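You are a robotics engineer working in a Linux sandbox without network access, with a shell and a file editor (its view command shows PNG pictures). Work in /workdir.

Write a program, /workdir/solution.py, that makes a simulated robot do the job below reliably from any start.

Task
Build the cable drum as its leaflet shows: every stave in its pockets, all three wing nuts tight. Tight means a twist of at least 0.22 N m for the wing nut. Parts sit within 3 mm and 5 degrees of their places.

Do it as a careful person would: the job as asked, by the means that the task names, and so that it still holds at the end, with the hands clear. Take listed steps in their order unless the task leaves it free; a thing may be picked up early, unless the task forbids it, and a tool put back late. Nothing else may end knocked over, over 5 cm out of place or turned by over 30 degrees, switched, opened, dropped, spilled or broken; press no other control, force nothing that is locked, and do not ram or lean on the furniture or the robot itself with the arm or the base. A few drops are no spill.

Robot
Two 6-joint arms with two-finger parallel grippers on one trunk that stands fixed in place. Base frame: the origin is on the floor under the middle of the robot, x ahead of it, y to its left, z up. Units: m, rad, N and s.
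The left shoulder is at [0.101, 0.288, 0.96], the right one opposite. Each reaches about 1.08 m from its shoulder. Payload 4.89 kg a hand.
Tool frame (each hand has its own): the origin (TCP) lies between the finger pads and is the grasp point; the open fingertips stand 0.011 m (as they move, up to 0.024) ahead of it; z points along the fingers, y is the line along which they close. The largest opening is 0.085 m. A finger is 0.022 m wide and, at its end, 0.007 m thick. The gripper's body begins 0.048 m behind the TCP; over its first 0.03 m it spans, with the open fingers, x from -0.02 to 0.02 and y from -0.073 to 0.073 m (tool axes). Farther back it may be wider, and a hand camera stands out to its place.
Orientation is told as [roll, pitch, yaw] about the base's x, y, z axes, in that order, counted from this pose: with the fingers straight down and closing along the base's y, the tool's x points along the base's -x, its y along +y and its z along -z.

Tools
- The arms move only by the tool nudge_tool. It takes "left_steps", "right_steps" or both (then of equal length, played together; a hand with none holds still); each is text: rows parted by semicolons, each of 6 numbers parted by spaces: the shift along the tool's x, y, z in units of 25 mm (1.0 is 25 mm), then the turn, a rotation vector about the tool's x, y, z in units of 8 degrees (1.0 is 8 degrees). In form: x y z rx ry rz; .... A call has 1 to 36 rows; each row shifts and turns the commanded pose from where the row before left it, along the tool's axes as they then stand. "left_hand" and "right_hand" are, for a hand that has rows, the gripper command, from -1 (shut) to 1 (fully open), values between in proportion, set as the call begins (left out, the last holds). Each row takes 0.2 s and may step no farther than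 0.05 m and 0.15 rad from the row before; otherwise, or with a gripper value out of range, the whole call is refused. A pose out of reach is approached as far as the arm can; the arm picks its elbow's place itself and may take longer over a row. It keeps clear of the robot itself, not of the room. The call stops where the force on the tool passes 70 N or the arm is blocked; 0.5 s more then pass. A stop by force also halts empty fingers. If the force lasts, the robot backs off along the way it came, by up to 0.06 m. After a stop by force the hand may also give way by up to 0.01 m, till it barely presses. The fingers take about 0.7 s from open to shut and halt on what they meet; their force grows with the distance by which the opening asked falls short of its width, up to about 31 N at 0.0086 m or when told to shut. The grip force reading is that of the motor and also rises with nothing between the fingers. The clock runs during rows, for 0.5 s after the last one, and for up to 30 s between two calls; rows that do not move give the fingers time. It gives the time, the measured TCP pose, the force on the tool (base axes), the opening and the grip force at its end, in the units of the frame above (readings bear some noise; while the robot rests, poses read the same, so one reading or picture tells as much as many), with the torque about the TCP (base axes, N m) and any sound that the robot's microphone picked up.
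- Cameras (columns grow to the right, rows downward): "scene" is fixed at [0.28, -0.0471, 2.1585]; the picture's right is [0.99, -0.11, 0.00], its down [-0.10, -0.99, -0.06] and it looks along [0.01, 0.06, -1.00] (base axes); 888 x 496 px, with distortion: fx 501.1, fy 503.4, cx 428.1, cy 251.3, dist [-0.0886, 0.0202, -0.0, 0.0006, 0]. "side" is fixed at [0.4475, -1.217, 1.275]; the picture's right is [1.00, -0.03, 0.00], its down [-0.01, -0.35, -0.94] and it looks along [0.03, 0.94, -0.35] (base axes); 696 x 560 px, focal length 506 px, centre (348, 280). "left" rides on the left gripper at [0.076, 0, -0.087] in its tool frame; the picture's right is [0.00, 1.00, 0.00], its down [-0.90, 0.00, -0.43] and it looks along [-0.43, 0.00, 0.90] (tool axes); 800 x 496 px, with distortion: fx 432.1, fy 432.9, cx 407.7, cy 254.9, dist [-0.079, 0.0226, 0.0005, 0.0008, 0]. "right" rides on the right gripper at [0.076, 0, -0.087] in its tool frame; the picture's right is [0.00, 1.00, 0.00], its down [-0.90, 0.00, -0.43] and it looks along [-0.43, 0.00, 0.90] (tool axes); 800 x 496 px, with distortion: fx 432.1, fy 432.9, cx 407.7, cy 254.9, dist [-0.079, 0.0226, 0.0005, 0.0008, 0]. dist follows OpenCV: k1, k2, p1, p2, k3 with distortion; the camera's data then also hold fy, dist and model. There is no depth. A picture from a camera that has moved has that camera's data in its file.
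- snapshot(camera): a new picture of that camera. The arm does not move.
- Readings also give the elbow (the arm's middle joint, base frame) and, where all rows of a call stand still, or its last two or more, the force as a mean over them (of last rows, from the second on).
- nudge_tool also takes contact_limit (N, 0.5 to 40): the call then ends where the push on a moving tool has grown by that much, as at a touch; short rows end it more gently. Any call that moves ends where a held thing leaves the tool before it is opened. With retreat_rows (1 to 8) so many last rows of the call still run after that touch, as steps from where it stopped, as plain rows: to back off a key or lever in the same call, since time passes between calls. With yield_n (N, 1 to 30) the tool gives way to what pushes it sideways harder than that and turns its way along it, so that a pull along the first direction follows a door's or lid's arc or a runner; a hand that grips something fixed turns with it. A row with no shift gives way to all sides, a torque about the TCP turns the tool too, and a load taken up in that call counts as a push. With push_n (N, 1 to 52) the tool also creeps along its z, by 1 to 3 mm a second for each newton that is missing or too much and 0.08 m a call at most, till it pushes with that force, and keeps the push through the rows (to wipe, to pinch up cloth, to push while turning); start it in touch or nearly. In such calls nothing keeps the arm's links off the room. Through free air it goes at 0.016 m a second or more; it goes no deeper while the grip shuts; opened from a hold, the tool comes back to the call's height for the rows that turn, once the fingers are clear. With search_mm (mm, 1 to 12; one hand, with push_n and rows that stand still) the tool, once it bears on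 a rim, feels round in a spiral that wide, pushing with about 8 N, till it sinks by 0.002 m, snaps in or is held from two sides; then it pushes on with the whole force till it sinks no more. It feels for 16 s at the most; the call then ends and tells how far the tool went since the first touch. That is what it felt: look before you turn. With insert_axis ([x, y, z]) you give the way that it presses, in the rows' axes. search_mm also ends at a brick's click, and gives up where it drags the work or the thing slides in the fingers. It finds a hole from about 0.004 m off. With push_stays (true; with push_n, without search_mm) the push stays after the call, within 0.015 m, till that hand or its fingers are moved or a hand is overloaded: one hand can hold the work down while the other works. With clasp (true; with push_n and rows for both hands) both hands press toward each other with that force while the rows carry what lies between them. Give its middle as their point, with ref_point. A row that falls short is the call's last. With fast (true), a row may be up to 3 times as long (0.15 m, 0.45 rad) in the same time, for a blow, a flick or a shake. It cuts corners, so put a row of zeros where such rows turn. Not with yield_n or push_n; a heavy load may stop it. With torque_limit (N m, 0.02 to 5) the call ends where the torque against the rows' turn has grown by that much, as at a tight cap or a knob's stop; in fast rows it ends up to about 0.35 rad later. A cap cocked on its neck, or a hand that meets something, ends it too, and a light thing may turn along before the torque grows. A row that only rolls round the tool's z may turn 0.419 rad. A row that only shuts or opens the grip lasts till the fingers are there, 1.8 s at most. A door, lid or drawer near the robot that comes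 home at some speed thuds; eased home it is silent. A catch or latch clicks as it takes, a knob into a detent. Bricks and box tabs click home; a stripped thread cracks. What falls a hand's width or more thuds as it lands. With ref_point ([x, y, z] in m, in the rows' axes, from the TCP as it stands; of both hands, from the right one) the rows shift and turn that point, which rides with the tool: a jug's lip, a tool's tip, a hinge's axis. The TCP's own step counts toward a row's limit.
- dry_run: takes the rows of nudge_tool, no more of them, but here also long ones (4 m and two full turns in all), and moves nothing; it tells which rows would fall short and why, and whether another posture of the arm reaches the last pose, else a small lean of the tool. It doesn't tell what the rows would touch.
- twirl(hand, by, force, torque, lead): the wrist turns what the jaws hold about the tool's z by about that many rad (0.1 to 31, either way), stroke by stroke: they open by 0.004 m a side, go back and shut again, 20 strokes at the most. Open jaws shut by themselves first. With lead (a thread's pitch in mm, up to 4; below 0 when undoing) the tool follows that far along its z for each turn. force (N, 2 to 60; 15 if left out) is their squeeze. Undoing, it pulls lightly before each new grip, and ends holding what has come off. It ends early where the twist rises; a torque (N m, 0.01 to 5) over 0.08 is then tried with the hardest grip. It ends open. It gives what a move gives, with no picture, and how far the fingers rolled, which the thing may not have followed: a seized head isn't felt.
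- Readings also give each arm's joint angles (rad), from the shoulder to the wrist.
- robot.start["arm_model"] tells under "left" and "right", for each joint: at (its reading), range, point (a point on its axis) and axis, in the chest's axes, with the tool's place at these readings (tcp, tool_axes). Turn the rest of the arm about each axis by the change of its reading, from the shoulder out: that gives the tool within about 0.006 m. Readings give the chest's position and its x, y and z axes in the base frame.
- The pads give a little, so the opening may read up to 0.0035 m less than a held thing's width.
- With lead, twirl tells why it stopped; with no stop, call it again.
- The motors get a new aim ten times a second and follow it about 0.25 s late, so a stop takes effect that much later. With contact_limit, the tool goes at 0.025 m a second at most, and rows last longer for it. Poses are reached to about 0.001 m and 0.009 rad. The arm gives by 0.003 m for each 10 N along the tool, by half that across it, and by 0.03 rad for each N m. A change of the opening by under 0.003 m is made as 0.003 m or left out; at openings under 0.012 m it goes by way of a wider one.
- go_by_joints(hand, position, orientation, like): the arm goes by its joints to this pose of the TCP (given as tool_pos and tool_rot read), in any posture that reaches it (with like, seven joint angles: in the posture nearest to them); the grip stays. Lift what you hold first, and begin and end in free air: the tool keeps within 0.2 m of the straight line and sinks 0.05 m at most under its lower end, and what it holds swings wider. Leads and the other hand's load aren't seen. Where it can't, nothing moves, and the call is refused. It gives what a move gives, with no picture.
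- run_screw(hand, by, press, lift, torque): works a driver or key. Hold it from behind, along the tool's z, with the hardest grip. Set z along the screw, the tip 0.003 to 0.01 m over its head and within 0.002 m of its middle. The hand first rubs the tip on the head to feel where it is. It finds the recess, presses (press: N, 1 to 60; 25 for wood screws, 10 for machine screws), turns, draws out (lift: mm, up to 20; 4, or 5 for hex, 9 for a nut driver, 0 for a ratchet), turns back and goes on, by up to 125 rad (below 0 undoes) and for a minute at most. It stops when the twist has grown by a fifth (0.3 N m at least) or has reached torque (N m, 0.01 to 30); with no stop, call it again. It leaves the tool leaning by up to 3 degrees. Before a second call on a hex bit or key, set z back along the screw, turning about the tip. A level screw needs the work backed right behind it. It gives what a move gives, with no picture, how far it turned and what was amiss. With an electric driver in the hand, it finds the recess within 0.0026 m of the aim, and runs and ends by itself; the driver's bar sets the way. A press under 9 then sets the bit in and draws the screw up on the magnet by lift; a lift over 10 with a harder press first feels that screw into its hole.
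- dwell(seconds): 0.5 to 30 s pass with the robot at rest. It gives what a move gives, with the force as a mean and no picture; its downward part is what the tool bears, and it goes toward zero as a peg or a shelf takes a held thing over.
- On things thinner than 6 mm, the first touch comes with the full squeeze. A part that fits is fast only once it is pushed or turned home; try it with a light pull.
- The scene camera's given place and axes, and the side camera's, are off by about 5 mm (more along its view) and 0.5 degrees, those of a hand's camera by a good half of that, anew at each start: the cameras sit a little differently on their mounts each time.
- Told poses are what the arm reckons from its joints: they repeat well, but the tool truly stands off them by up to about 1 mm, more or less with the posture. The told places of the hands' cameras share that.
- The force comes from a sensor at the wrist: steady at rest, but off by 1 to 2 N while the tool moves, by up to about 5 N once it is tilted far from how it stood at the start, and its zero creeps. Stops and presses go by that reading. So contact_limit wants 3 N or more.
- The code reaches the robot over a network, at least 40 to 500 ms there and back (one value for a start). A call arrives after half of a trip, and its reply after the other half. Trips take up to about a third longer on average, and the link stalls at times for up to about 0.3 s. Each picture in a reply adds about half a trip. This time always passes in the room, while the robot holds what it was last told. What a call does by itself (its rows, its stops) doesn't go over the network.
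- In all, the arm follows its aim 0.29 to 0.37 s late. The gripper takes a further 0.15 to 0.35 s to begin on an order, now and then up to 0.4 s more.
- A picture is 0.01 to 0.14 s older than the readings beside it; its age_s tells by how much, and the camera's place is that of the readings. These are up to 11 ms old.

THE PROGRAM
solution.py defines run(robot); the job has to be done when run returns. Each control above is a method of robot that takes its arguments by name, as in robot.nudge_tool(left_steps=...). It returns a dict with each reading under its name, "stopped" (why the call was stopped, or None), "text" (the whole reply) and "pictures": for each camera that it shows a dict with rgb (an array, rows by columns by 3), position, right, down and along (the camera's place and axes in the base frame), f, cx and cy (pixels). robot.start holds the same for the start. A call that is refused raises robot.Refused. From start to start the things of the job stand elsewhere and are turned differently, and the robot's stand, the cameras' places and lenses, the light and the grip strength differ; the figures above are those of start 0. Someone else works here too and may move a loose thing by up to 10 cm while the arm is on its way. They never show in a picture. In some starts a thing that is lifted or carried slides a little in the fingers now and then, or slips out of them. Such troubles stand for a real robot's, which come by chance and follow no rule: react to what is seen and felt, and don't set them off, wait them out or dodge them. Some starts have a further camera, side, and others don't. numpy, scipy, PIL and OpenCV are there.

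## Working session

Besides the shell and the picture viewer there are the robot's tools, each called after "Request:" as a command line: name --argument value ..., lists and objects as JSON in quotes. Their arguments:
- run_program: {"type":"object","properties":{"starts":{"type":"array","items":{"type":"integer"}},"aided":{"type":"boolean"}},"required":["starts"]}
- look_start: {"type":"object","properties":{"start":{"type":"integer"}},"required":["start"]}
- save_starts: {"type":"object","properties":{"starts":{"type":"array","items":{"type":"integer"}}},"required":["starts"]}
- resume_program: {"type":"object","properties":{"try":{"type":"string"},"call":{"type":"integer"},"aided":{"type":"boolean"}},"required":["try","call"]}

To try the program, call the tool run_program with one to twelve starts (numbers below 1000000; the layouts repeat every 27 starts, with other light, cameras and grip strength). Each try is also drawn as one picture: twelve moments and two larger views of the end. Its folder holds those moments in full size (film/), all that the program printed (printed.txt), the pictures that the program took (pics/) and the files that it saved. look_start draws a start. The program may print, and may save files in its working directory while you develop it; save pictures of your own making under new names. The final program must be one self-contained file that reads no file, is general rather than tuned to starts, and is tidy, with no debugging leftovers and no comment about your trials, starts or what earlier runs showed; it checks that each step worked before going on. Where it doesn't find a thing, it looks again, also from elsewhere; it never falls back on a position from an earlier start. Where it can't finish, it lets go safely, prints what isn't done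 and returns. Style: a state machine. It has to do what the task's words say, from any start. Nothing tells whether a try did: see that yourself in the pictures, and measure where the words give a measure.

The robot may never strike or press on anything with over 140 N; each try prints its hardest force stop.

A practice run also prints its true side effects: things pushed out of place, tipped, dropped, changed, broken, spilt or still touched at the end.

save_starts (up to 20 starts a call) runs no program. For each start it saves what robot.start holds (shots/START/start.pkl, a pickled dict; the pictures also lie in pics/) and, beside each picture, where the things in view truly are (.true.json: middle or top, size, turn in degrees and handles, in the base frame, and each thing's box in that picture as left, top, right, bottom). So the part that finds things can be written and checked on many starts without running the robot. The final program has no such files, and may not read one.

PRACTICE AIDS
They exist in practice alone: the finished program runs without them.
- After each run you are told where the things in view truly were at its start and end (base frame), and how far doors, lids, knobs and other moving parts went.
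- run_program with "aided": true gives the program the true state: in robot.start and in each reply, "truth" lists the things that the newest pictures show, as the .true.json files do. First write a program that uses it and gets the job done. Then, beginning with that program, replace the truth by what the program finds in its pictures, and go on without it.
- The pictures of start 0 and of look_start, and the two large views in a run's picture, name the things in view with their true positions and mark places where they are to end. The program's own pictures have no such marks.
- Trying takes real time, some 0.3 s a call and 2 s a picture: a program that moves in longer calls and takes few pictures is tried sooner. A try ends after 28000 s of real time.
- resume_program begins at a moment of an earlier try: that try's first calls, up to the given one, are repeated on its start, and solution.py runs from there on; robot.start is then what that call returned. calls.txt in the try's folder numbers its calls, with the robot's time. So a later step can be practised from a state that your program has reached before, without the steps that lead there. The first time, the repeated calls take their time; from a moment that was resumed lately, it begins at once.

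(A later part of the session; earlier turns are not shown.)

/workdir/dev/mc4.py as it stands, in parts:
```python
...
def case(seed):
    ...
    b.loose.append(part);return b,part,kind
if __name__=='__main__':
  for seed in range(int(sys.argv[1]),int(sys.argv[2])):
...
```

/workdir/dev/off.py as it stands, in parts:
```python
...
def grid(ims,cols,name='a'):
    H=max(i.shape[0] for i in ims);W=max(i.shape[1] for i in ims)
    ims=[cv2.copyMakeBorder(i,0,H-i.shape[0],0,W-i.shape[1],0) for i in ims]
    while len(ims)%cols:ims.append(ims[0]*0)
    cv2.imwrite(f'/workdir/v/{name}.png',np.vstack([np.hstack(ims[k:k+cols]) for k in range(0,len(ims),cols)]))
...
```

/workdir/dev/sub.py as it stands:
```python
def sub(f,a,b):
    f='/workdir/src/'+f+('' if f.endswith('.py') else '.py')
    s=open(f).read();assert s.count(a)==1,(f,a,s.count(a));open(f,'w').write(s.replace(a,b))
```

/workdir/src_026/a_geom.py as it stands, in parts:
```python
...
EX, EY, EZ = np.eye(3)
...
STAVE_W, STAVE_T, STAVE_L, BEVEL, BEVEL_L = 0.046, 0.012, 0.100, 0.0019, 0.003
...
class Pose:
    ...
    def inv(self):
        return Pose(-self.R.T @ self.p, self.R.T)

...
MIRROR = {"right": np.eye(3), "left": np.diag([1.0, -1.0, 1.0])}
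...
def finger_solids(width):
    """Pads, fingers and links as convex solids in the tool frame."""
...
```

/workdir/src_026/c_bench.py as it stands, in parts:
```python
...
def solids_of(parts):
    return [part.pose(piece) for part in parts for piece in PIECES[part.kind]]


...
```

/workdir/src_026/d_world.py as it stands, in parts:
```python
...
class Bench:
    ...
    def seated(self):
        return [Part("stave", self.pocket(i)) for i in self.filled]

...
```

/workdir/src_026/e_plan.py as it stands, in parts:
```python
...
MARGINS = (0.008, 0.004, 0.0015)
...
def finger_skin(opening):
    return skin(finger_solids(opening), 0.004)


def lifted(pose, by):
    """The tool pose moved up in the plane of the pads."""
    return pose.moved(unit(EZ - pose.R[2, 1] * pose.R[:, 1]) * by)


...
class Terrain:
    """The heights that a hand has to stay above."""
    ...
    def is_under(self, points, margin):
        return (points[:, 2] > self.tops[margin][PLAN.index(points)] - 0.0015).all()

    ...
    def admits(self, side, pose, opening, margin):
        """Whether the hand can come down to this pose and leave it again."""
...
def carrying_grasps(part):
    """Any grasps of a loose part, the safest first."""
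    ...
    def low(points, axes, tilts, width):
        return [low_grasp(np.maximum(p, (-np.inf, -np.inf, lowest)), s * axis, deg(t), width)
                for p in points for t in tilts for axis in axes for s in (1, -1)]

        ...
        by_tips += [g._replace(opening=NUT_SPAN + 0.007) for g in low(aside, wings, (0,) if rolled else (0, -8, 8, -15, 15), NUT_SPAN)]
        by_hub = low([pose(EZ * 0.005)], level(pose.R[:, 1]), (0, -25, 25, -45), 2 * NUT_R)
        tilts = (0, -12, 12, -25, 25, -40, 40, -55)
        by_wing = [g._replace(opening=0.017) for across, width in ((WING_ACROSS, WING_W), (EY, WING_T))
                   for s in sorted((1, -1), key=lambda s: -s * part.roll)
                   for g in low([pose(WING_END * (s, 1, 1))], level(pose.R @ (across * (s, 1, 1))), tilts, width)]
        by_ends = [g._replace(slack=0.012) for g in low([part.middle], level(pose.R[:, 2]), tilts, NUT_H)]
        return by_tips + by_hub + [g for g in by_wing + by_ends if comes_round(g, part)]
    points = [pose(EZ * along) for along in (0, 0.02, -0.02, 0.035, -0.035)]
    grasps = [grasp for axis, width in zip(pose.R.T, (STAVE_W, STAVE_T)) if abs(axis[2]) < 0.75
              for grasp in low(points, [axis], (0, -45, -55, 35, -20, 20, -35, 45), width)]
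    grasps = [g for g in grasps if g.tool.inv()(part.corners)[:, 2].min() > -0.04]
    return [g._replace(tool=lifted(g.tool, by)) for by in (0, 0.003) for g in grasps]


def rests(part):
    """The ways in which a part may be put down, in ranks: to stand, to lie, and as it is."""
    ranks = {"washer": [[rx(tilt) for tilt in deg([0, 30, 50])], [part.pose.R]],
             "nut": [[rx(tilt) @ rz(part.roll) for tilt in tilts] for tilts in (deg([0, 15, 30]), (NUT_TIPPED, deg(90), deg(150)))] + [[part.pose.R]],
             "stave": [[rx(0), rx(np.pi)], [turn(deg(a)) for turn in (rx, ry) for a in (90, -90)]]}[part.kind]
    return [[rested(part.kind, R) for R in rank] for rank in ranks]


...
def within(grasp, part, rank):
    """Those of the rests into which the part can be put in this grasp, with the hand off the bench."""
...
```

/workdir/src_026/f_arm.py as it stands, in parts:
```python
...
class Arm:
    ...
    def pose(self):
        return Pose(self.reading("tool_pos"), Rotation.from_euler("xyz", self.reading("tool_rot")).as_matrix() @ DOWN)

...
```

```bash
cd /workdir && cat src/a_geom.py src/f_arm.py
```

```text
"""Build the cable drum: base flange, nine staves, top flange, three washers, three wing nuts."""
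import copy
import functools
import itertools
from collections import namedtuple
from enum import Enum, auto

import cv2
import numpy as np
from scipy.spatial import ConvexHull
from scipy.spatial.transform import Rotation

deg = np.radians
ORIGIN = np.zeros(3)
EX, EY, EZ = np.eye(3)
LEVEL = EX + EY


class Trouble(Exception):
    """A step went wrong; the message says how."""


# ---------------------------------------------------------------- the kit (m)
FLANGE_R, FLANGE_T, AXLE_R = 0.125, 0.015, 0.0128
POCKET_R, POCKET_L, POCKET_W, POCKET_D = 0.0753, 0.047, 0.0129, 0.008
BOLT_CIRCLE, BOLT_R, TIP_R, BOLT_H, HOLE_R, PITCH = 0.0503, 0.004, 0.003, 0.117, 0.0049, 0.00125
BUSH_R, BUSH_BORE, BUSH_H = 0.020, 0.013, 0.016
STAVE_W, STAVE_T, STAVE_L, BEVEL, BEVEL_L = 0.046, 0.012, 0.100, 0.0019, 0.003
RACK_STEP, RACK_HALF, RACK_H, RACK_FLOOR = (0.072, 0.055), (0.105, 0.071), 0.021, 0.006
WASHER_R, WASHER_T, WASHER_BORE = 0.014, 0.008, 0.0045
NUT_SPAN, NUT_R, NUT_H, NUT_WIDEST, WING_T = 0.038, 0.008, 0.021, 0.0145, 0.0044
WING_W, WING_END, WING_ACROSS = 0.0096, np.array([0.0166, 0, 0.0191]), np.array([0.848, 0, -0.53])
COVER_H = STAVE_L - 2 * POCKET_D + FLANGE_T     # top face of the top flange over that of the base
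BOLT_OUT = BOLT_H - COVER_H                     # how far the bolts stand out of the top flange


# ---------------------------------------------------------------- poses
def rot(v):
    return Rotation.from_rotvec(v).as_matrix()


def rx(a):
    return rot(EX * a)


def ry(a):
    return rot(EY * a)


def rz(a):
    return rot(EZ * a)


def wrap(a, period=2 * np.pi):
    return (a + period / 2) % period - period / 2


def unit(v):
    return v / np.linalg.norm(v, axis=-1, keepdims=True)


def heading(v):
    return np.arctan2(v[1], v[0])


def outward(a):
    return np.array([np.cos(a), np.sin(a), 0.0])


def angles(n):
    return np.arange(n) * 2 * np.pi / n


def ring(n):
    return np.array([outward(a) for a in angles(n)])


def apart(a, b):
    """Distance over the ground."""
    return np.linalg.norm(np.asarray(a)[..., :2] - np.asarray(b)[..., :2], axis=-1)


def swing(a, b):
    """Rotation vector of the shortest turn from direction a to direction b."""
    axis = np.cross(a, b)
    s = np.linalg.norm(axis)
    return np.zeros(3) if s < 1e-9 else axis / s * np.arctan2(s, a @ b)


def box(xs, ys, zs):
    return np.array([[x, y, z] for x in xs for y in ys for z in zs], float)


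def cylinder(radius, low, high, centre=ORIGIN, n=24):
    return np.r_[ring(n) * radius + EZ * low, ring(n) * radius + EZ * high] + centre


class Pose:
    def __init__(self, p=(0, 0, 0), R=None):
        self.p = np.array(p, float)
        self.R = np.eye(3) if R is None else R

    def __matmul__(self, other):
        return Pose(self.p + self.R @ other.p, self.R @ other.R)

    def __call__(self, points):
        return np.asarray(points, float) @ self.R.T + self.p

    def inv(self):
        return Pose(-self.R.T @ self.p, self.R.T)

    def moved(self, shift):
        return Pose(self.p + shift, self.R)

    def at_height(self, z):
        return Pose([self.p[0], self.p[1], z], self.R)

    def raised(self, by):
        return self.moved(EZ * by)

    def spun(self, angle):
        return Pose(self.p, self.R @ rz(angle))

    def nudged(self, twist):
        return self @ Pose(twist[:3], rot(twist[3:]))

    def angle_to(self, other):
        return Rotation.from_matrix(self.R.T @ other.R).magnitude()

    @property
    def yaw(self):
        return heading(self.R[:, 0])

    @property
    def lean(self):
        """Angle of the z axis to the vertical, whichever way it points."""
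        return np.arccos(min(1.0, abs(self.R[2, 2])))


# A flange's pose: the middle of its top face, with x toward a bolt or a bolt hole.
BOLTS = ring(3) * BOLT_CIRCLE
POCKETS = [Pose(outward(a) * POCKET_R + EZ * (STAVE_L / 2 - POCKET_D), rz(a + np.pi / 2)) for a in angles(9) + deg(20)]
SLOTS = [Pose([i * RACK_STEP[0], j * RACK_STEP[1], RACK_FLOOR + STAVE_L / 2]) for j in (-1, 0, 1) for i in (-1, 0, 1)]


# ---------------------------------------------------------------- the robot
DOWN = np.diag([-1.0, 1.0, -1.0])
MIRROR = {"right": np.eye(3), "left": np.diag([1.0, -1.0, 1.0])}
ARM_BASE = np.array([0.06, -0.42, 0.96])        # of the right arm; the left one mirrors it
SIDE, WRIST, HAND = 0.134, 0.100, 0.242
STRETCH, ROLL_LIMIT = 0.808, 3.0
OPEN, FINGER_HALF = 0.085, 0.011
CAMERA = Pose([0.076, 0, -0.087], ry(-np.arctan2(0.4306, 0.9025)) @ rz(np.pi / 2))


def facing(yaw=0.0, tilt=0.0):
    """Fingers down, then tilted toward the heading yaw; the camera rides on the side away from it."""
    return rz(yaw) @ ry(-tilt) @ DOWN


def fingertip(width):
    """How far the fingertips stand ahead of the TCP at this opening."""
    return np.sqrt(0.05715 ** 2 - (width / 2 - 0.0056) ** 2) - 0.0322


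def finger_solids(width):
    """Pads, fingers and links as convex solids in the tool frame."""
    half, tip = width / 2, fingertip(width)
    solids = []
    for s in (1, -1):
        solids += [box((-FINGER_HALF, FINGER_HALF), (s * half, s * (half + 0.0068)), (tip - 0.038, tip)),
                   np.r_[box((-0.008, 0.008), (s * (half + 0.005), s * (half + 0.012)), (tip - 0.009,)),
                         box((-0.014, 0.014), (s * (half + 0.003), s * (half + 0.022)), (tip - 0.052, tip - 0.036))],
                   np.r_[box((-0.02, 0.02), (s * (half + 0.002), s * (half + 0.022)), (tip - 0.055, tip - 0.043)),
                         box((-0.014, 0.014), (s * 0.03, s * (0.052 + half / 2)), (-0.065,))]]
    return solids


BODY = [box((-0.02, 0.02), (-0.073, 0.073), (-0.078, -0.048)), box((-0.055, 0.045), (-0.045, 0.045), (-0.16, -0.078)),
        CAMERA(box((-0.024, 0.024), (-0.024, 0.024), (-0.03, 0.003))), box((-0.05, 0.05), (-0.05, 0.05), (-0.3, -0.16))]

Posture = namedtuple("Posture", "stretch pitch bend roll wrists")


def posture(side, pose):
    """Elbow-up inverse kinematics, as far as planning needs it."""
    flip = MIRROR[side]
    R = flip @ pose.R @ flip
    outer = flip @ pose.p - HAND * R[:, 2]
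    w = outer - ARM_BASE
    pan = heading(w) - np.arcsin(min(1.0, SIDE / np.hypot(w[0], w[1])))
    ahead, across = outward(pan), outward(pan + np.pi / 2)
    bend = np.arccos(np.clip(R[:, 2] @ across, -1, 1))
    dip = np.arctan2(-R[:, 2] @ ahead, -R[2, 2])
    link = ahead * np.cos(dip) - EZ * np.sin(dip)
    inner = outer - WRIST * link
    stretch = np.hypot((inner - ARM_BASE) @ ahead, inner[2] - ARM_BASE[2])
    roll = np.arctan2(R[:, 1] @ link, -R[:, 0] @ link) * flip[1, 1]
    end, forearm = inner - SIDE * across, 0.02 * EZ - 0.07 * ahead
    wrists = [outer, (outer + inner) / 2, inner, (inner + end) / 2, end, end + forearm, end + 2 * forearm]
    return Posture(stretch, dip, bend, roll, np.array(wrists) @ flip)


def reachable(side, pose):
    q = posture(side, pose)
    return 0.3 < q.stretch < STRETCH and abs(q.roll) < ROLL_LIMIT and 0.45 < q.bend < 2.7 and -1.2 < q.pitch < 0.9


def drawn_in(side, pose):
    """The pose, drawn toward the arm's base as far as its reach demands."""
    inward = unit((MIRROR[side] @ ARM_BASE - pose.p) * LEVEL)
    for _ in range(5):
        excess = posture(side, pose).stretch - STRETCH
        if excess < 0:
            break
        pose = pose.moved(inward * (excess + 0.001))
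    return pose


def distance_from(side, points):
    return apart(points, MIRROR[side] @ ARM_BASE)


def sides_by_distance(point):
    return sorted(MIRROR, key=lambda side: distance_from(side, point))


# ---------------------------------------------------------------- moving an arm
Load = namedtuple("Load", "kind held width")        # held: the part's pose in the tool frame
# How a held part shows, how exactly it is gripped, and the ways (tool axis, reach, step) in which it may slide.
IN_HAND = {"stave": (STAVE, (0.0015, 0.0003, 0.0015, 0.005, 0.02, 0.005),
                     [(0, 0.008, 0.002), (2, 0.015, 0.0015), (4, deg(15), deg(3))]),
           "cover": (COVER, (0.001, 0.0005, 0.001, 0.005, 0.01, 0.03),
                     [(0, 0.006, 0.002), (2, 0.008, 0.002), (4, deg(12), deg(2)), (5, deg(16), deg(2))]),
           "washer": (WASHER, (0.001, 0.0003, 0.0003, 0, 0.005, 0), [(0, 0.008, 0.002)]),
           "nut": (NUT, (0.001, 0.0005, 0.0005, 0.01, 0.03, 0.03),
                   [(0, 0.006, 0.002), (2, 0.006, 0.002), (3, deg(12), deg(4)), (4, deg(20), deg(5)), (5, deg(12), deg(4))])}


class Arm:
    def __init__(self, robot, side, readings):
        self.robot, self.side, self.readings = robot, side, readings
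        self.mount = self.balance = self.load = None

    def reading(self, name):
        return self.readings[f"{self.side}_{name}"]

    @property
    def pose(self):
        return Pose(self.reading("tool_pos"), Rotation.from_euler("xyz", self.reading("tool_rot")).as_matrix() @ DOWN)

    @property
    def roll(self):
        return posture(self.side, self.pose).roll

    @property
    def twist(self):
        """Torque against a clockwise roll."""
        return -self.pose.R[:, 2] @ self.reading("wrist_torque")

    @property
    def carried(self):
        return self.pose @ self.load.held

    def holds(self, width, slack=0.004):
        return width - slack < self.reading("width") < width + 0.002

    def take_over(self, kind, held):
        self.load = Load(kind, held, self.reading("width") + 0.001)

    def aim(self, goal):
        """The tool pose that brings the load to this pose."""
        return goal @ self.load.held.inv()

    def line(self, start, goal, step):
        """Poses along a straight line, with the wrist rolling the way that its range allows."""
        lean = swing(start.R[:, 2], goal.R[:, 2])
        roll = heading(((rot(lean) @ start.R).T @ goal.R)[:, 0])
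        by_wrist = posture(self.side, goal).roll - posture(self.side, start).roll
        roll += 2 * np.pi * np.round((by_wrist - roll) / (2 * np.pi))
        count = int(np.ceil(max(1, np.linalg.norm(goal.p - start.p) / step, np.hypot(np.linalg.norm(lean), roll) / 0.14)))
        return [Pose(start.p + (goal.p - start.p) * t, rot(lean * t) @ start.R @ rz(roll * t))
                for t in np.arange(1, count + 1) / count]

    def play(self, poses, opening=None, **limits):
        """Send the poses as rows. True if one of the limits ended the move; any other stop is trouble."""
        hand = {} if opening is None else {self.side + "_hand": float(np.clip(2 * opening / OPEN - 1, -1, 1))}
        for first in range(0, len(poses), 36):
            batch = poses[first:first + 36]
            steps = [a.inv() @ b for a, b in zip([self.pose] + batch, batch)]
            rows = [np.r_[s.p / 0.025, Rotation.from_matrix(s.R).as_rotvec() / deg(8)] for s in steps]
            text = ";".join(" ".join(f"{v:.5f}" for v in row) for row in rows)
            self.readings.update(self.robot.nudge_tool(**{self.side + "_steps": text}, **hand, **limits))
            if self.load and not self.holds(self.load.width):
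                raise Trouble(f"the {self.load.kind} has slipped")
            if self.readings["stopped"] and not limits:
                raise Trouble(self.readings["stopped"])
            if self.readings["stopped"]:
                return True
        return False

    def move(self, goal, opening=None, step=0.04):
        self.play(self.line(self.pose, goal, step) + [goal], opening)

    def settle(self, goal, within=0.0004):
        """Go to a pose and correct the landing."""
        for _ in range(3):
            if apart(self.pose.p, goal.p) < within and abs(self.pose.p[2] - goal.p[2]) < 0.001 and self.pose.angle_to(goal) < 0.008:
                break
            self.move(goal)

    def travel(self, goal, height, opening=None):
        """Up to the height, across, and down to the goal. The fingers are set only once they are up."""
        up, over = (drawn_in(self.side, p.at_height(max(p.p[2], height))) for p in (self.pose, goal))
        if opening is not None and abs(opening - self.reading("width")) > 0.003 and up.p[2] > self.pose.p[2] + 0.015:
            self.move(up)
        way = [self.pose] + [up, up] * int(up.p[2] > self.pose.p[2] + 0.003)
        way += [drawn_in(self.side, p) for p in self.line(up, over, 0.04)]
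        way += [over] * int(over.p[2] > goal.p[2] + 0.003) + [goal, goal]
        self.play([p for a, b in zip(way, way[1:]) for p in self.line(a, b, 0.045)], opening)
        if np.linalg.norm(self.pose.p - goal.p) > 0.004 or self.pose.angle_to(goal) > 0.03:
            self.move(goal)
        if np.linalg.norm(self.pose.p - goal.p) > 0.004:
            raise Trouble(f"the {self.side} hand fell short")

    def feel(self, goal, force, step=0.003):
        """Go slowly; True if the tool touched something on the way."""
        return self.play(self.line(self.pose, goal, step) + [goal], contact_limit=force)

    def touch_down(self, goal, entry, force):
        """Lower the load from so high over this pose till it bears; gives how far above the pose that is."""
        aim = self.aim(goal)
        if self.pose.p[2] < aim.p[2] + entry - 0.002:
            self.move(self.pose.at_height(aim.p[2] + entry), step=0.01)
        self.settle(aim.raised(entry), 0.0005)
        self.feel(aim.raised(-0.006), force, 0.002 if entry < 0.005 else 0.003)
        return self.carried.p[2] - goal.p[2]

    def lower(self, goal):
        """Bring the open fingers down round a part."""
        if self.feel(goal, 6, 0.005):
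            if self.pose.p[2] > goal.p[2] + 0.0025:
                raise Trouble("the fingers met something on their way down")
            goal = goal.at_height(self.pose.p[2] + 0.0007)
        self.settle(goal, 0.0007)

    def skim(self, width):
        """Feel for the ground, and stand so that the fingertips just reach it once they have closed to this width."""
        self.feel(self.pose.raised(-0.012), 4, 0.002)
        self.settle(self.pose.raised(fingertip(width) - fingertip(self.reading("width")) - 0.0005), 0.0007)

    def grip(self, opening):
        self.play([self.pose], opening)

    def rise(self):
        """Straight up at first, then as the reach allows."""
        clear, end = lifted(self.pose, 0.018), hover(self.side, self.pose)
        self.play(self.line(self.pose, clear, 0.01) + self.line(clear, end, 0.02) + [end])

    def let_go(self, play=0.012):
        self.load = None
        self.grip(self.reading("width") + play)
        self.rise()

    def regrip(self):
        """Let the fingers finish closing after a slip; whether they still hold the load."""
        load, self.load = self.load, None
        self.play([self.pose] * 3, 0)
        if self.reading("width") > 0.003:
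            self.take_over(load.kind, load.held)
        return self.load is not None

    def lay_down(self, ground):
        """Lower the load where it is until it bears, and let it go."""
        self.load = None
        self.feel(self.pose.at_height(ground), 5, 0.005)
        self.let_go()

    def turn(self, angle, opening=None, step=0.41, **limits):
        """Set the fingers, then roll about the tool's axis."""
        count = int(np.ceil(abs(angle) / step))
        return self.play([self.pose.spun(angle * k / count) for k in range(opening is None, count + 1)], opening, **limits)

    def shoot(self):
        return self.robot.snapshot(camera=self.side)["pictures"][self.side], self.pose, self.reading("width")

    def view(self, shot):
        picture, pose, width = shot
        return View(picture, pose, self.mount, width, self.balance)

    def look(self):
        return self.view(self.shoot())

    def calibrate(self, pictures):
        self.mount, self.balance = find_mount(pictures), find_balance(pictures)
        if self.mount is None or self.balance is None:
            self.mount = None
            raise Trouble(f"the {self.side} camera could not be calibrated")

    def check_load(self, view):
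        """See how the load sits between the fingers, in case it has slid."""
        shape, slack, slides = IN_HAND[self.load.kind]
        pads = self.pose @ Pose(EZ * 0.015)
        found = track([view], shape, self.carried, slack, pads)
        slid = best_fit(track([view], shape, pose, slack, pads) for span in slides for pose in around(self.carried, span, frame=pads))
        if slid.support > max(0.8, found.support + 0.06):
            found = slid
        if found.support > 0.35:
            self.load = self.load._replace(held=self.pose.inv() @ found.pose)
```

```bash
cd /workdir && cat src/d_world.py; cat dev/off.py dev/sub.py
```

```text
# ---------------------------------------------------------------- what is known of the bench
class Bench:
    """Where the things are and how far the work has come."""

    def __init__(self):
        self.z, self.z_felt = None, False
        self.base = self.cover = self.rack = None
        self.cover_home = None
        self.loose = []                     # staves, washers and nuts that are not built in yet
        self.table = self.clutter = None    # maps: the bench top, and the heights of things unknown
        self.fixtures = None                # map: the bulky things that stood there from the beginning
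        self.failed_grasps = []
        self.filled = set()                 # pockets with a stave
        self.covered = False
        self.washered, self.nutted, self.snug, self.tight = set(), set(), set(), set()      # bolts

    def pocket(self, index):
        return self.base.pose @ POCKETS[index]

    def on_bolt(self, index, height=0.0):
        """A pose on a bolt's axis, so high over the top flange."""
        return self.base.pose @ Pose(BOLTS[index] + EZ * (COVER_H + height))

    def spare(self, *kinds):
        return [part for part in self.loose if part.kind in kinds]

    def missing(self, kind):
        built, needed = {"stave": (self.filled, POCKETS), "washer": (self.washered, BOLTS), "nut": (self.nutted, BOLTS)}[kind]
        return len(needed) - len(built) - len(self.spare(kind))

    def seated(self):
        return [Part("stave", self.pocket(i)) for i in self.filled]

    def fastened(self):
        return [Part("washer", self.on_bolt(i)) for i in self.washered] + [Part("nut", self.on_bolt(i, WASHER_T)) for i in self.nutted]

    def parts(self):
        return [p for p in (self.base, self.cover, self.rack) if p] + self.seated() + self.fastened() + self.loose

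    def racked(self, part):
        return part.pose.lean < 0.02 and min(np.linalg.norm(self.rack.pose(slot.p) - part.middle) for slot in SLOTS) < 0.004

    @property
    def cover_in_the_way(self):
        return not self.covered and apart(self.cover.middle, self.base.middle) < 2 * FLANGE_R - 0.01

    def height_for(self, hang=0.0):
        """How high the TCP travels, with so much hanging under it."""
        top = max(self.z + FLANGE_T + BOLT_H, *(part.corners[:, 2].max() for part in self.loose + [self.cover]))
        return top + 0.015 + max(hang, 0.05)

    @property
    def progress(self):
        return self.covered + sum(map(len, (self.filled, self.washered, self.nutted, self.snug, self.tight)))

    def with_drum_at(self, pose):
        """The bench as it would be with the drum there."""
        other = copy.copy(self)
        other.base = Part("base", pose)
        other.cover = Part("cover", pose.raised(COVER_H)) if self.covered else self.cover
        return other

    def next_pocket(self):
        """The staves go in side by side, beginning on the robot's right."""
        litter, mouth = PLAN.heights(solids_of(self.loose)), box((-0.02, 0, 0.02), (-0.005, 0.005), (0,))
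        vacant = [i for i in range(len(POCKETS)) if i not in self.filled and not litter[PLAN.index(self.pocket(i)(mouth))].any()]
        if not vacant:
            raise Trouble("the pockets are blocked")
        return min(vacant, key=lambda i: ((i - 1) % len(POCKETS) not in self.filled, self.pocket(i).p[1]))

    # ------------------------------------------------------------ surveys
    def update(self, views):
        self.update_flanges(views)
        self.update_rack([v.behind(solids_of([self.base, self.cover] + self.seated())) for v in views])
        self.loose = []
        if self.covered:
            self.update_bolts(views)
        elif not self.cover_in_the_way:
            self.update_staves(views)
        self.update_maps(views)
        self.update_small_parts(views)
        self.update_maps(views)

    def update_flanges(self, views):
        cover = find_cover(views)
        if cover is None:
            raise Trouble("the top flange is not in sight")
        if self.covered and cover.lean < 0.04 and abs(cover.p[2] - self.on_bolt(0).p[2]) < 0.005:
            self.move_drum(cover)
            return
        self.covered = False
        cover = fit(views, COVER, cover, (0.003, 0.003, 0.003, 0.02, 0.02, 0.03), (3, 2)).pose
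        self.cover = Part("cover", Pose(cover.p, rz(cover.yaw)) if cover.lean < 0.025 else cover)
        self.cover_home = self.cover_home or self.cover.pose
        if self.base and self.cover_in_the_way:
            return
        views = [v.behind(solids_of([self.cover])) for v in views]
        base = find_base(views)
        if base is None:
            raise Trouble("the base flange is not in sight")
        if not self.z_felt:
            self.z = base.p[2] - FLANGE_T
        if self.filled and apart(base.p, self.base.middle) < 0.006:
            self.refit_bolts(views)
        else:
            self.base, self.filled = Part("base", base.at_height(self.z + FLANGE_T)), set()
            self.refit_base(views, least=0.2)

    def update_rack(self, views):
        rack = find_rack(views, self.z, self.rack and self.rack.pose.at_height(self.z))
        if rack is None and self.rack is None:
            raise Trouble("the stave rack is not in sight")
        self.rack = Part("rack", rack or self.rack.pose)

    def update_staves(self, views):
        """Only a stave that stands straight in its pocket counts as set; one that leans there is loose."""
        search = StaveSearch([v.behind(solids_of([self.base])[1:], 1) for v in views], [solids_of([p])[0] for p in (self.base, self.cover)])
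        poses = {i: search.standing_in(self.pocket(i), deg(12.5)) for i in range(len(POCKETS))}
        self.filled = {i for i, pose in poses.items() if pose and pose.lean < 0.01}
        self.loose += [Part("stave", pose) for i, pose in poses.items() if pose and i not in self.filled]
        self.loose += [Part("stave", pose) for pose in (search.standing_in(self.rack.pose @ slot, deg(9)) for slot in SLOTS) if pose]
        if self.missing("stave") > 0:
            self.update_maps(views)
            floor = np.maximum(self.z, PLAN.heights([solids_of([part])[0] for part in self.parts() if part.is_floor]))
            for part in self.seated() + self.loose:
                search.accept(part.pose)
            while self.missing("stave") > 0 and (pose := search.stray(floor, self.table & ~self.fixtures)):
                search.accept(pose)
                self.loose.append(Part("stave", pose))

    def update_bolts(self, views):
        def having(colour, height, radius):
            return {i for i in range(len(BOLTS)) if share(views, self.on_bolt(i, height)(ring(12) * radius), colour) > 0.4}

        self.nutted = having("is_amber", BOLT_OUT - 0.0015, 0.006)
        self.washered = having("is_grey", WASHER_T, 0.0115) | self.nutted
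        self.snug &= self.nutted
        self.tight &= self.nutted

    def update_small_parts(self, views):
        """Look on the mat, and for what is still missing on the flanges and on the rack."""
        grounds = [(None, self.z, "is_mat"), (self.cover, self.cover.middle[2], "is_wood"), (self.rack, self.z + RACK_H, "is_grey")]
        for part, z, colour in grounds + [(self.base, self.z + FLANGE_T, "is_wood")]:
            if self.missing("washer") <= 0 and self.missing("nut") <= 0:
                break
            region = PLAN.heights(solids_of([part])) > 0 if part else PLAN.room(self.table) > 0.006
            hiding = [solid for solid in solids_of(self.parts()) if solid[:, 2].max() > z + 0.003]
            for found in find_small_parts([v.behind(hiding) for v in views], region, z, colour):
                others = self.fastened() + self.spare(found.kind)
                if self.missing(found.kind) > 0 and all(apart(found.middle, p.middle) > 0.018 for p in others):
                    self.loose.append(found)

    def update_maps(self, views):
        """Whatever is on the bench and is neither mat nor a known part is taken to rise steeply from its edge."""
        solids = solids_of(self.parts())
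        mat = gather([v.behind(solids) for v in views], PLAN.points(self.z), "is_mat")[0] > 0.45
        known = mat | (PLAN.grown(PLAN.heights(solids), 0.006) > 0)
        _, labels = cv2.connectedComponents((PLAN.room(known) > 0.012).astype(np.uint8))
        top = PLAN.grown((labels == labels[PLAN.index(self.base.middle)]).astype(np.uint8), 0.012)
        self.table = cv2.fillConvexPoly(np.zeros_like(top), cv2.convexHull(cv2.findNonZero(top)), 1) > 0
        unknown = ~known & (PLAN.room(self.table) > 0.01)
        unknown &= PLAN.grown((PLAN.room(unknown) > 0.005).astype(np.uint8), 0.008) > 0
        self.clutter = unknown * (self.z + np.minimum(0.01 + 2 * PLAN.room(~known), 0.28)).astype(np.float32)
        if self.fixtures is None:
            self.fixtures = unknown & (PLAN.grown((PLAN.room(unknown) > 0.035).astype(np.uint8), 0.06) > 0)

    # ------------------------------------------------------------ close looks
    def move_drum(self, pose):
        """Follow the drum to where it is seen, keeping the numbers of its bolts and pockets."""
        turn = wrap(pose.yaw - self.base.pose.yaw, deg(120))
        self.base.pose = Pose([*pose.p[:2], self.z + FLANGE_T], self.base.pose.R @ rz(turn))
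        if self.covered:
            self.cover.pose = self.base.pose.raised(COVER_H)

    def refit_base(self, views, hiding=(), least=0.3):
        views = [v.behind(solids_of([self.base])[1:] + solids_of(self.seated() + list(hiding))) for v in views]
        found = fit(views, BASE, self.base.pose, (0.004, 0.004, 0.001, 0, 0, 0.05), (9, 5, 2))
        if found.support < least or found.count < 40:
            raise Trouble("the base flange is not where it was")
        self.move_drum(found.pose)

    def refit_bolts(self, views):
        """Follow the base by the tips of its bolts, which no stave hides."""
        guesses = around(self.base.pose, (0, 0.006, 0.001), (1, 0.006, 0.001), (5, deg(7), deg(1)))
        found = fit(views, BOLT_ENDS, best_guess(views, BOLT_ENDS, guesses, 0.001), ON_PLANE, (3, 2))
        if found.support < 0.3 or found.count < 20:
            raise Trouble("the bolts are not where they were")
        self.move_drum(found.pose)

    def refit_drum(self, view):
        """Follow the closed drum by its top flange."""
        found = fit([view.behind(solids_of(self.fastened()))], COVER, self.cover.pose, (0.004, 0.004, 0.002, 0.005, 0.005, 0.01), (9, 5, 2))
        if found.support < 0.3 or found.count < 15 or abs(found.pose.p[2] - self.cover.middle[2]) > 0.004:
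            raise Trouble("the top flange does not sit on the drum")
        self.move_drum(found.pose)

    def refit(self, part, view):
        """Find a loose part or the top flange again in a close picture."""
        eye, frame = view.camera.p, Pose(part.middle)
        views = [view.behind([solid for solid in solids_of(p for p in self.parts() if p is not part)
                              if solid[:, 2].max() > frame.p[2] and np.linalg.norm(solid.mean(0) - eye) < np.linalg.norm(frame.p - eye)])]
        shape = {"stave": STAVE, "nut": NUT, "washer": WASHER, "cover": COVER}[part.kind]
        guess = best_guess(views, shape, around(part.pose, (0, 0.007, 0.001), (1, 0.007, 0.001), frame=frame), 0.001)
        slack = (0.004, 0.004, 0.001 * (part.kind == "stave" and not self.racked(part)), 0, 0, 0.05 * (part.kind != "washer"))
        found = track(views, shape, guess, slack, frame)
        spot = np.array([*frame.p[:2], part.corners[:, 2].min()])
        if part.kind == "nut":
            other = fit_nut(views, spot)
            found = other if other.count * other.support > 1.1 * found.count * found.support else found
        elif part.kind == "washer" and not part.upright:
            found = fit_washer_on_edge(views, spot)
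        if found.support < (0.35 if part.kind == "nut" else 0.45) or found.count < 10:
            raise Trouble(f"the {part.kind} is not where it was")
        return found.pose

    def find_bolt(self, index, view):
        """Where a bolt's axis meets the top flange, from a close picture of its end or of its washer."""
        shape = WASHER if index in self.washered else BOLT_END
        guess = best_guess([view], shape, around(self.on_bolt(index), (0, 0.006, 0.0005), (1, 0.006, 0.0005)), 0.0007)
        found = track([view], shape, guess, (0.002, 0.002, 0, 0, 0, 0))
        if found.support < 0.25:
            raise Trouble("the bolt is not where it was")
        return found.pose

    def find_nut(self, index, view):
        """The pose of the nut on a bolt."""
        guesses = around(self.on_bolt(index, WASHER_T + 0.003), (0, 0.005, 0.001), (1, 0.005, 0.001), (2, 0.004, 0.002))
        turns = [best_guess([view], NUT, [g.spun(a) for g in guesses], 0.001) for a in angles(36)[:18]]
        found = best_fit(fit([view], NUT, t, (0.001, 0.001, 0.003, 0, 0, 0.1), (4,)) for t in turns)
        found = track([view], NUT, found.pose, (0.001, 0.001, 0.002, 0, 0, 0.1))
        if found.support < 0.45:
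            raise Trouble("no nut is seen on the bolt")
        return found.pose
import pickle,glob,json,time,sys,os
for _f in sorted(glob.glob('/workdir/src/*.py')): exec(compile(open(_f).read(),_f,'exec'))
np.set_printoptions(precision=4,suppress=True,linewidth=200)
def toolpose(l,h): return Pose(l[h+'_tool_pos'],Rotation.from_euler('xyz',l[h+'_tool_rot']).as_matrix()@DOWN)
_M={}
def startinfo(s,h):
    if (s,h) not in _M:
        d=pickle.load(open(f'/workdir/shots/{s}/start.pkl','rb'));_M[s,h]=find_mount([d['pictures'][h]]),find_balance([d['pictures'][h]])
    return _M[s,h]
def old(f,h,s=0):
    d=pickle.load(open('/workdir/runs/'+f+'.pkl','rb'));m,c=startinfo(s,h);v=View(d['pic'],toolpose(d['last'],h),m,d['last'][h+'_width'],c);v.width=d['last'][h+'_width'];return v
def show(p): return (p.p*1000).round(2),np.degrees(Rotation.from_matrix(p.R).as_euler('xyz')).round(2)
def overlay(v,items,crop=None,sc=2,ch=None,label=None):
    im=np.clip(v.rgb,0,255).astype(np.uint8)[:,:,::-1].copy();im=(255*(im/255.)**0.75).astype(np.uint8)
    if ch: x=v.images[ch];im=np.dstack([np.clip(x*255 if ch.startswith('is_') else x*2.5+100,0,255).astype(np.uint8)]*3)
    im[v.shown==0,2]=np.minimum(im[v.shown==0,2].astype(int)+25,255)
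    im=cv2.resize(im,None,fx=sc,fy=sc,interpolation=cv2.INTER_CUBIC if sc>=1 else cv2.INTER_AREA)
    for shape,pose in items:
        e=shape.edges(v,pose)
        if len(e):
          for q in v.project(pose(e[:,0])): cv2.circle(im,tuple(np.round(((q+.5)*sc-.5)*8).astype(int)),8,(255,0,255),-1,shift=3)
    if crop is not None: x0,y0,x1,y1=[max(0,int(c*sc)) for c in crop];im=im[y0:y1,x0:x1].copy()
    if label is not None: cv2.putText(im,str(label),(3,14),0,0.5,(0,255,255),1)
    return im
def grid(ims,cols,name='a'):
    H=max(i.shape[0] for i in ims);W=max(i.shape[1] for i in ims)
    ims=[cv2.copyMakeBorder(i,0,H-i.shape[0],0,W-i.shape[1],0) for i in ims]
    while len(ims)%cols:ims.append(ims[0]*0)
    cv2.imwrite(f'/workdir/v/{name}.png',np.vstack([np.hstack(ims[k:k+cols]) for k in range(0,len(ims),cols)]))
def readlog(run):
    out=[];f=open(f'/workdir/runs/{run}/log.pkl','rb')
    while True:
        try: out.append(pickle.load(f))
        except Exception: return out
def shots_of(run):
    log=readlog(run);rd=dict(log[0][2]);files=sorted(glob.glob(f'/workdir/runs/{run}/pics/*.png'),key=lambda f:int(os.path.basename(f).split('_')[0]))
    files=[f for f in files if not os.path.basename(f).startswith('000')];out=[]
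    for i,(n,a,r) in enumerate(log[1:]):
        if n=='snapshot':
            if len(out)>=len(files):break
            h=a['camera'];out.append(dict(side=h,pic=dict(r['pictures'][h]),file=files[len(out)],tool=toolpose(rd,h),width=rd[h+'_width'],call=i+1,clock=rd['clock'],truth=r.get('truth')))
        elif n!='note': rd.update(r)
    return out
def pic_of(s): s['pic']['rgb']=cv2.imread(s['file'])[:,:,::-1];return s['pic']
def cal_of(run,S):
    f=f'/workdir/runs/{run}/cal.pkl'
    if os.path.exists(f): return {h:(Pose(*m),b) for h,(m,b) in pickle.load(open(f,'rb')).items()}
    c={}
    for h in('left','right'):
        ps=[pic_of(s) for s in [s for s in S if s['side']==h and s['width']>0.084][:3]]
        c[h]=(find_mount(ps),find_balance(ps)) if ps else startinfo(int(run.split('start')[1]),h)
    pickle.dump({h:((m.p,m.R),b) for h,(m,b) in c.items()},open(f,'wb'));return c
def views_of(run,which=None):
    S=shots_of(run);c=cal_of(run,S);vs=[]
    for k,s in enumerate(S):
        if which is not None and not(which(s) if callable(which) else s['call'] in which):continue
        v=View(pic_of(s),s['tool'],c[s['side']][0],s['width'],c[s['side']][1]);v.__dict__.update({k:s[k] for k in('side','tool','width','call','clock','truth')});vs.append(v)
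    return vs
def truth_of(s):
    T={}
    for f in glob.glob(f'/workdir/shots/{s%27}/pics/*.true.json'):
        d=json.load(open(f));d=d if isinstance(d,list) else d.get('things',d)
        for t in d: T[t['name'],tuple(t['centre'])]=t
    return list(T.values())
import gzip
_h=open('/workdir/dev/harness.py').read();exec(_h[_h.index('def _plain'):_h.index('def save_job')])
def bench_at(run,call):
    k=max(c for c in (int(f.split('_')[-1][:-3]) for f in glob.glob(f'/workdir/runs/{run}/state_*.gz')) if c<=call)
    b=Bench();b.__dict__.update({k:_unplain(v) for k,v in pickle.load(gzip.open(f'/workdir/runs/{run}/state_{k}.gz','rb'))['bench'].items()});return b
def true_of(v,name): return [t for t in v.truth or [] if name in t['name']]

def bare_view(run,name,width=OPEN,cal=None):
    j=json.load(open(f'/workdir/runs/{run}/pics/{name}.json'));j['rgb']=cv2.imread(f'/workdir/runs/{run}/pics/{name}.png')[:,:,::-1]
    if cal is None: return j
    tool=Pose(j['position'],np.array([j['right'],j['down'],j['along']]).T)@CAMERA.inv()
    return View(j,tool,cal[0],width,cal[1])
def sub(f,a,b):
    f='/workdir/src/'+f+('' if f.endswith('.py') else '.py')
    s=open(f).read();assert s.count(a)==1,(f,a,s.count(a));open(f,'w').write(s.replace(a,b))
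```

```bash
cd /workdir && export OMP_NUM_THREADS=1 && (python3 dev/mc4.py 0 30 > /tmp/m1.txt & python3 dev/mc4.py 30 60 > /tmp/m2.txt; wait); cat /tmp/m1.txt /tmp/m2.txt
```

```text
0 real 7 r 18 BAD 1s
1 flat 7 r 69 ok t-45 w46 o58 0s
2 lean 3 r 34 BAD 2s
3 lean 4 r 55 s ok t-18 w12 o24 2s
4 lean 8 r 5 s s ok t-29 w12 o24 4s
5 edge 3 r 36 ok t-45 w12 o24 0s
6 flat 6 r 57 ok t-45 w46 o58 0s
7 lean 7 r 52 BAD 1s
8 flat 4 r 18 BAD 1s
9 edge 8 r 18 BAD 1s
10 lean 4 r 43 BAD 2s
11 edge 7 r 19 s s BAD 3s
12 flat 8 r 20 s s s ok t-45 w46 o58 5s
13 lean 7 r 11 s ok t24 w12 o24 2s
14 lean 6 r 40 ok t-0 w46 o58 0s
15 flat 7 r 52 ok t-45 w46 o58 0s
16 flat 7 r 63 ok t35 w46 o58 0s
17 edge 3 r 46 BAD 1s
18 flat 4 r 68 ok t-45 w46 o58 0s
19 flat 5 r 18 BAD 1s
20 flat 4 r 33 ok t35 w46 o58 0s
21 lean 5 r 28 s ok t-0 w12 o24 2s
22 flat 6 r 21 BAD 1s
23 flat 5 r 51 ok t35 w46 o58 0s
24 edge 7 r 65 ok t-45 w12 o24 0s
25 flat 8 r 13 BAD 1s
26 flat 6 r 56 ok t-45 w46 o58 0s
27 flat 4 r 61 ok t-45 w46 o58 0s
28 lean 4 r 6 s ok t-0 w46 o58 1s
29 edge 6 r 24 ok t45 w12 o24 0s
30 flat 7 r 40 ok t45 w46 o58 1s
31 lean 5 r 37 BAD 2s
32 flat 8 r 10 BAD 1s
33 lean 5 r 28 ok t-20 w46 o58 1s
34 flat 3 r 51 ok t-45 w46 o58 0s
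35 lean 7 r 39 BAD 2s
36 lean 5 r 40 BAD 2s
37 flat 6 r 14 s s s ok t-55 w46 o58 4s
38 lean 4 r 23 ok t-44 w46 o58 0s
39 flat 4 r 59 ok t-55 w46 o58 0s
40 lean 3 r 22 s ok t-20 w46 o58 1s
41 flat 7 r 19 s s ok t-45 w46 o58 3s
42 lean 6 r 27 ok t-0 w46 o58 0s
43 flat 5 r 21 s ok t-20 w46 o58 1s
44 flat 7 r 16 s ok t-55 w46 o58 1s
45 lean 7 r 21 s BAD 3s
46 flat 4 r 68 ok t35 w46 o58 0s
47 flat 6 r 39 ok t-45 w46 o58 0s
48 edge 5 r 20 ok t-55 w12 o24 0s
49 flat 8 r 12 BAD 1s
50 edge 7 r 18 BAD 1s
51 flat 8 r 14 BAD 1s
52 edge 4 r 65 ok t-45 w12 o24 0s
53 flat 7 r 17 s ok t-55 w46 o58 2s
54 flat 4 r 57 ok t-45 w46 o58 0s
55 flat 7 r 15 s s ok t-55 w46 o58 2s
56 lean 5 r 58 ok t-0 w46 o58 0s
57 lean 7 r 14 ok t-0 w46 o58 0s
58 flat 6 r 68 ok t-45 w46 o58 0s
59 flat 7 r 59 ok t-45 w46 o58 0s
```

```bash
cd /workdir && export OMP_NUM_THREADS=1 && python3 - <<'E'
exec(open('dev/sub.py').read())
sub('e_plan','''    points = [pose(EZ * along) for along in (0, 0.02, -0.02, 0.035, -0.035)]
    grasps = [grasp for axis, width in zip(pose.R.T, (STAVE_W, STAVE_T)) if abs(axis[2]) < 0.75
              for grasp in low(points, [axis], (0, -45, -55, 35, -20, 20, -35, 45), width)]
    grasps = [g for g in grasps if g.tool.inv()(part.corners)[:, 2].min() > -0.04]
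    return [g._replace(tool=lifted(g.tool, by)) for by in (0, 0.003) for g in grasps]
''','''    points = [pose(EZ * along) for along in (0, 0.02, -0.02, 0.035, -0.035, 0.043, -0.043)]
    grasps = [grasp for axis, width in zip(pose.R.T, (STAVE_W, STAVE_T)) if abs(axis[2]) < 0.75
              for grasp in low(points, [axis], (0, -45, -55, 35, -20, 20, -35, 45, 55), width)]
    grasps = [g for g in grasps if g.tool.inv()(part.corners)[:, 2].min() > -0.04]
    return [g._replace(tool=lifted(g.tool, by), opening=g.width + play) for play, by in ((0.012, 0), (0.012, 0.003), (0.006, 0)) for g in grasps]
''')
E
(python3 dev/mc4.py 0 30 > /tmp/m1.txt & python3 dev/mc4.py 30 60 > /tmp/m2.txt; wait); cat /tmp/m1.txt /tmp/m2.txt | grep -c BAD;  cat /tmp/m1.txt /tmp/m2.txt | grep "BAD\|^0 "
```

```text
12
0 real 7 r 18 s s BAD 8s
2 lean 3 r 34 BAD 3s
7 lean 7 r 52 BAD 2s
8 flat 4 r 18 BAD 2s
10 lean 4 r 43 BAD 3s
32 flat 8 r 10 BAD 2s
35 lean 7 r 39 BAD 3s
36 lean 5 r 40 BAD 3s
45 lean 7 r 21 s BAD 5s
49 flat 8 r 12 BAD 2s
50 edge 7 r 18 BAD 1s
51 flat 8 r 14 BAD 2s
```

```bash
cd /workdir && export OMP_NUM_THREADS=1 && cat > /tmp/d1.py <<'E'
import sys
src=open('/workdir/dev/mc4.py').read().split("if __name__")[0];exec(src)
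ims=[]
for seed in map(int,sys.argv[1:]):
    b,part,kind=case(seed)
    im=np.full((400,400,3),255,np.uint8);c=b.base.middle
    P=lambda p:np.round(np.c_[200-(p[:,1]-c[1])*1400,200-(p[:,0]-c[0])*1400]).astype(np.int32)
    for s in solids_of([b.base]+b.seated()): cv2.polylines(im,[cv2.convexHull(P(s))],True,(0,0,0))
    for s in solids_of([part]): cv2.polylines(im,[cv2.convexHull(P(s))],True,(0,0,255))
    bare=copy.copy(b);bare.filled=set();T=Terrain(bare,part)
    G=carrying_grasps(part)
    ok=[(g,s) for g in G for s in MIRROR if T.admits(s,g.tool,g.opening,MARGINS[2])]
    ok2=[(g,s) for g in G for s in MIRROR if T.is_under(g.tool(finger_skin(g.opening)),MARGINS[2])]
    print(seed,kind,'lean %.0f'%np.degrees(part.pose.lean),'R',part.pose.R[2],len(G),'admitted',len(ok),'fingers only',len(ok2),'within',sum(any(within(g,part,r) for r in rests(part)) for g,s in ok))
    for g,s in ok[:1]:
        for f in finger_solids(g.opening): cv2.polylines(im,[cv2.convexHull(P(g.tool(f)))],True,(0,160,0))
    cv2.putText(im,f'{seed} {kind} {len(ok)}',(3,14),0,0.5,(255,0,0),1);ims.append(im)
grid(ims,4)
E
python3 /tmp/d1.py 0 2 7 8 10 32 35 36 45 49 50 51
```

```text
0 real lean 90 R [0.007  1.     0.0045] 318 admitted 1 fingers only 6 within 1
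2 lean lean 30 R [-0.0129  0.4962  0.8681] 504 admitted 96 fingers only 292 within 96
7 lean lean 65 R [-0.2035  0.8818  0.4254] 312 admitted 0 fingers only 336 within 0
8 flat lean 90 R [0. 1. 0.] 318 admitted 0 fingers only 0 within 0
10 lean lean 30 R [-0.0588  0.5013  0.8633] 504 admitted 197 fingers only 760 within 131
32 flat lean 90 R [0. 1. 0.] 318 admitted 0 fingers only 192 within 0
35 lean lean 25 R [0.0618 0.426  0.9026] 498 admitted 198 fingers only 312 within 198
36 lean lean 25 R [0.0582 0.4134 0.9087] 498 admitted 190 fingers only 412 within 190
45 lean lean 46 R [-0.0941  0.7079  0.7   ] 528 admitted 155 fingers only 596 within 115
49 flat lean 90 R [0. 1. 0.] 318 admitted 0 fingers only 0 within 0
50 edge lean 90 R [-1.  0.  0.] 282 admitted 0 fingers only 88 within 0
51 flat lean 90 R [0. 1. 0.] 318 admitted 0 fingers only 0 within 0
```

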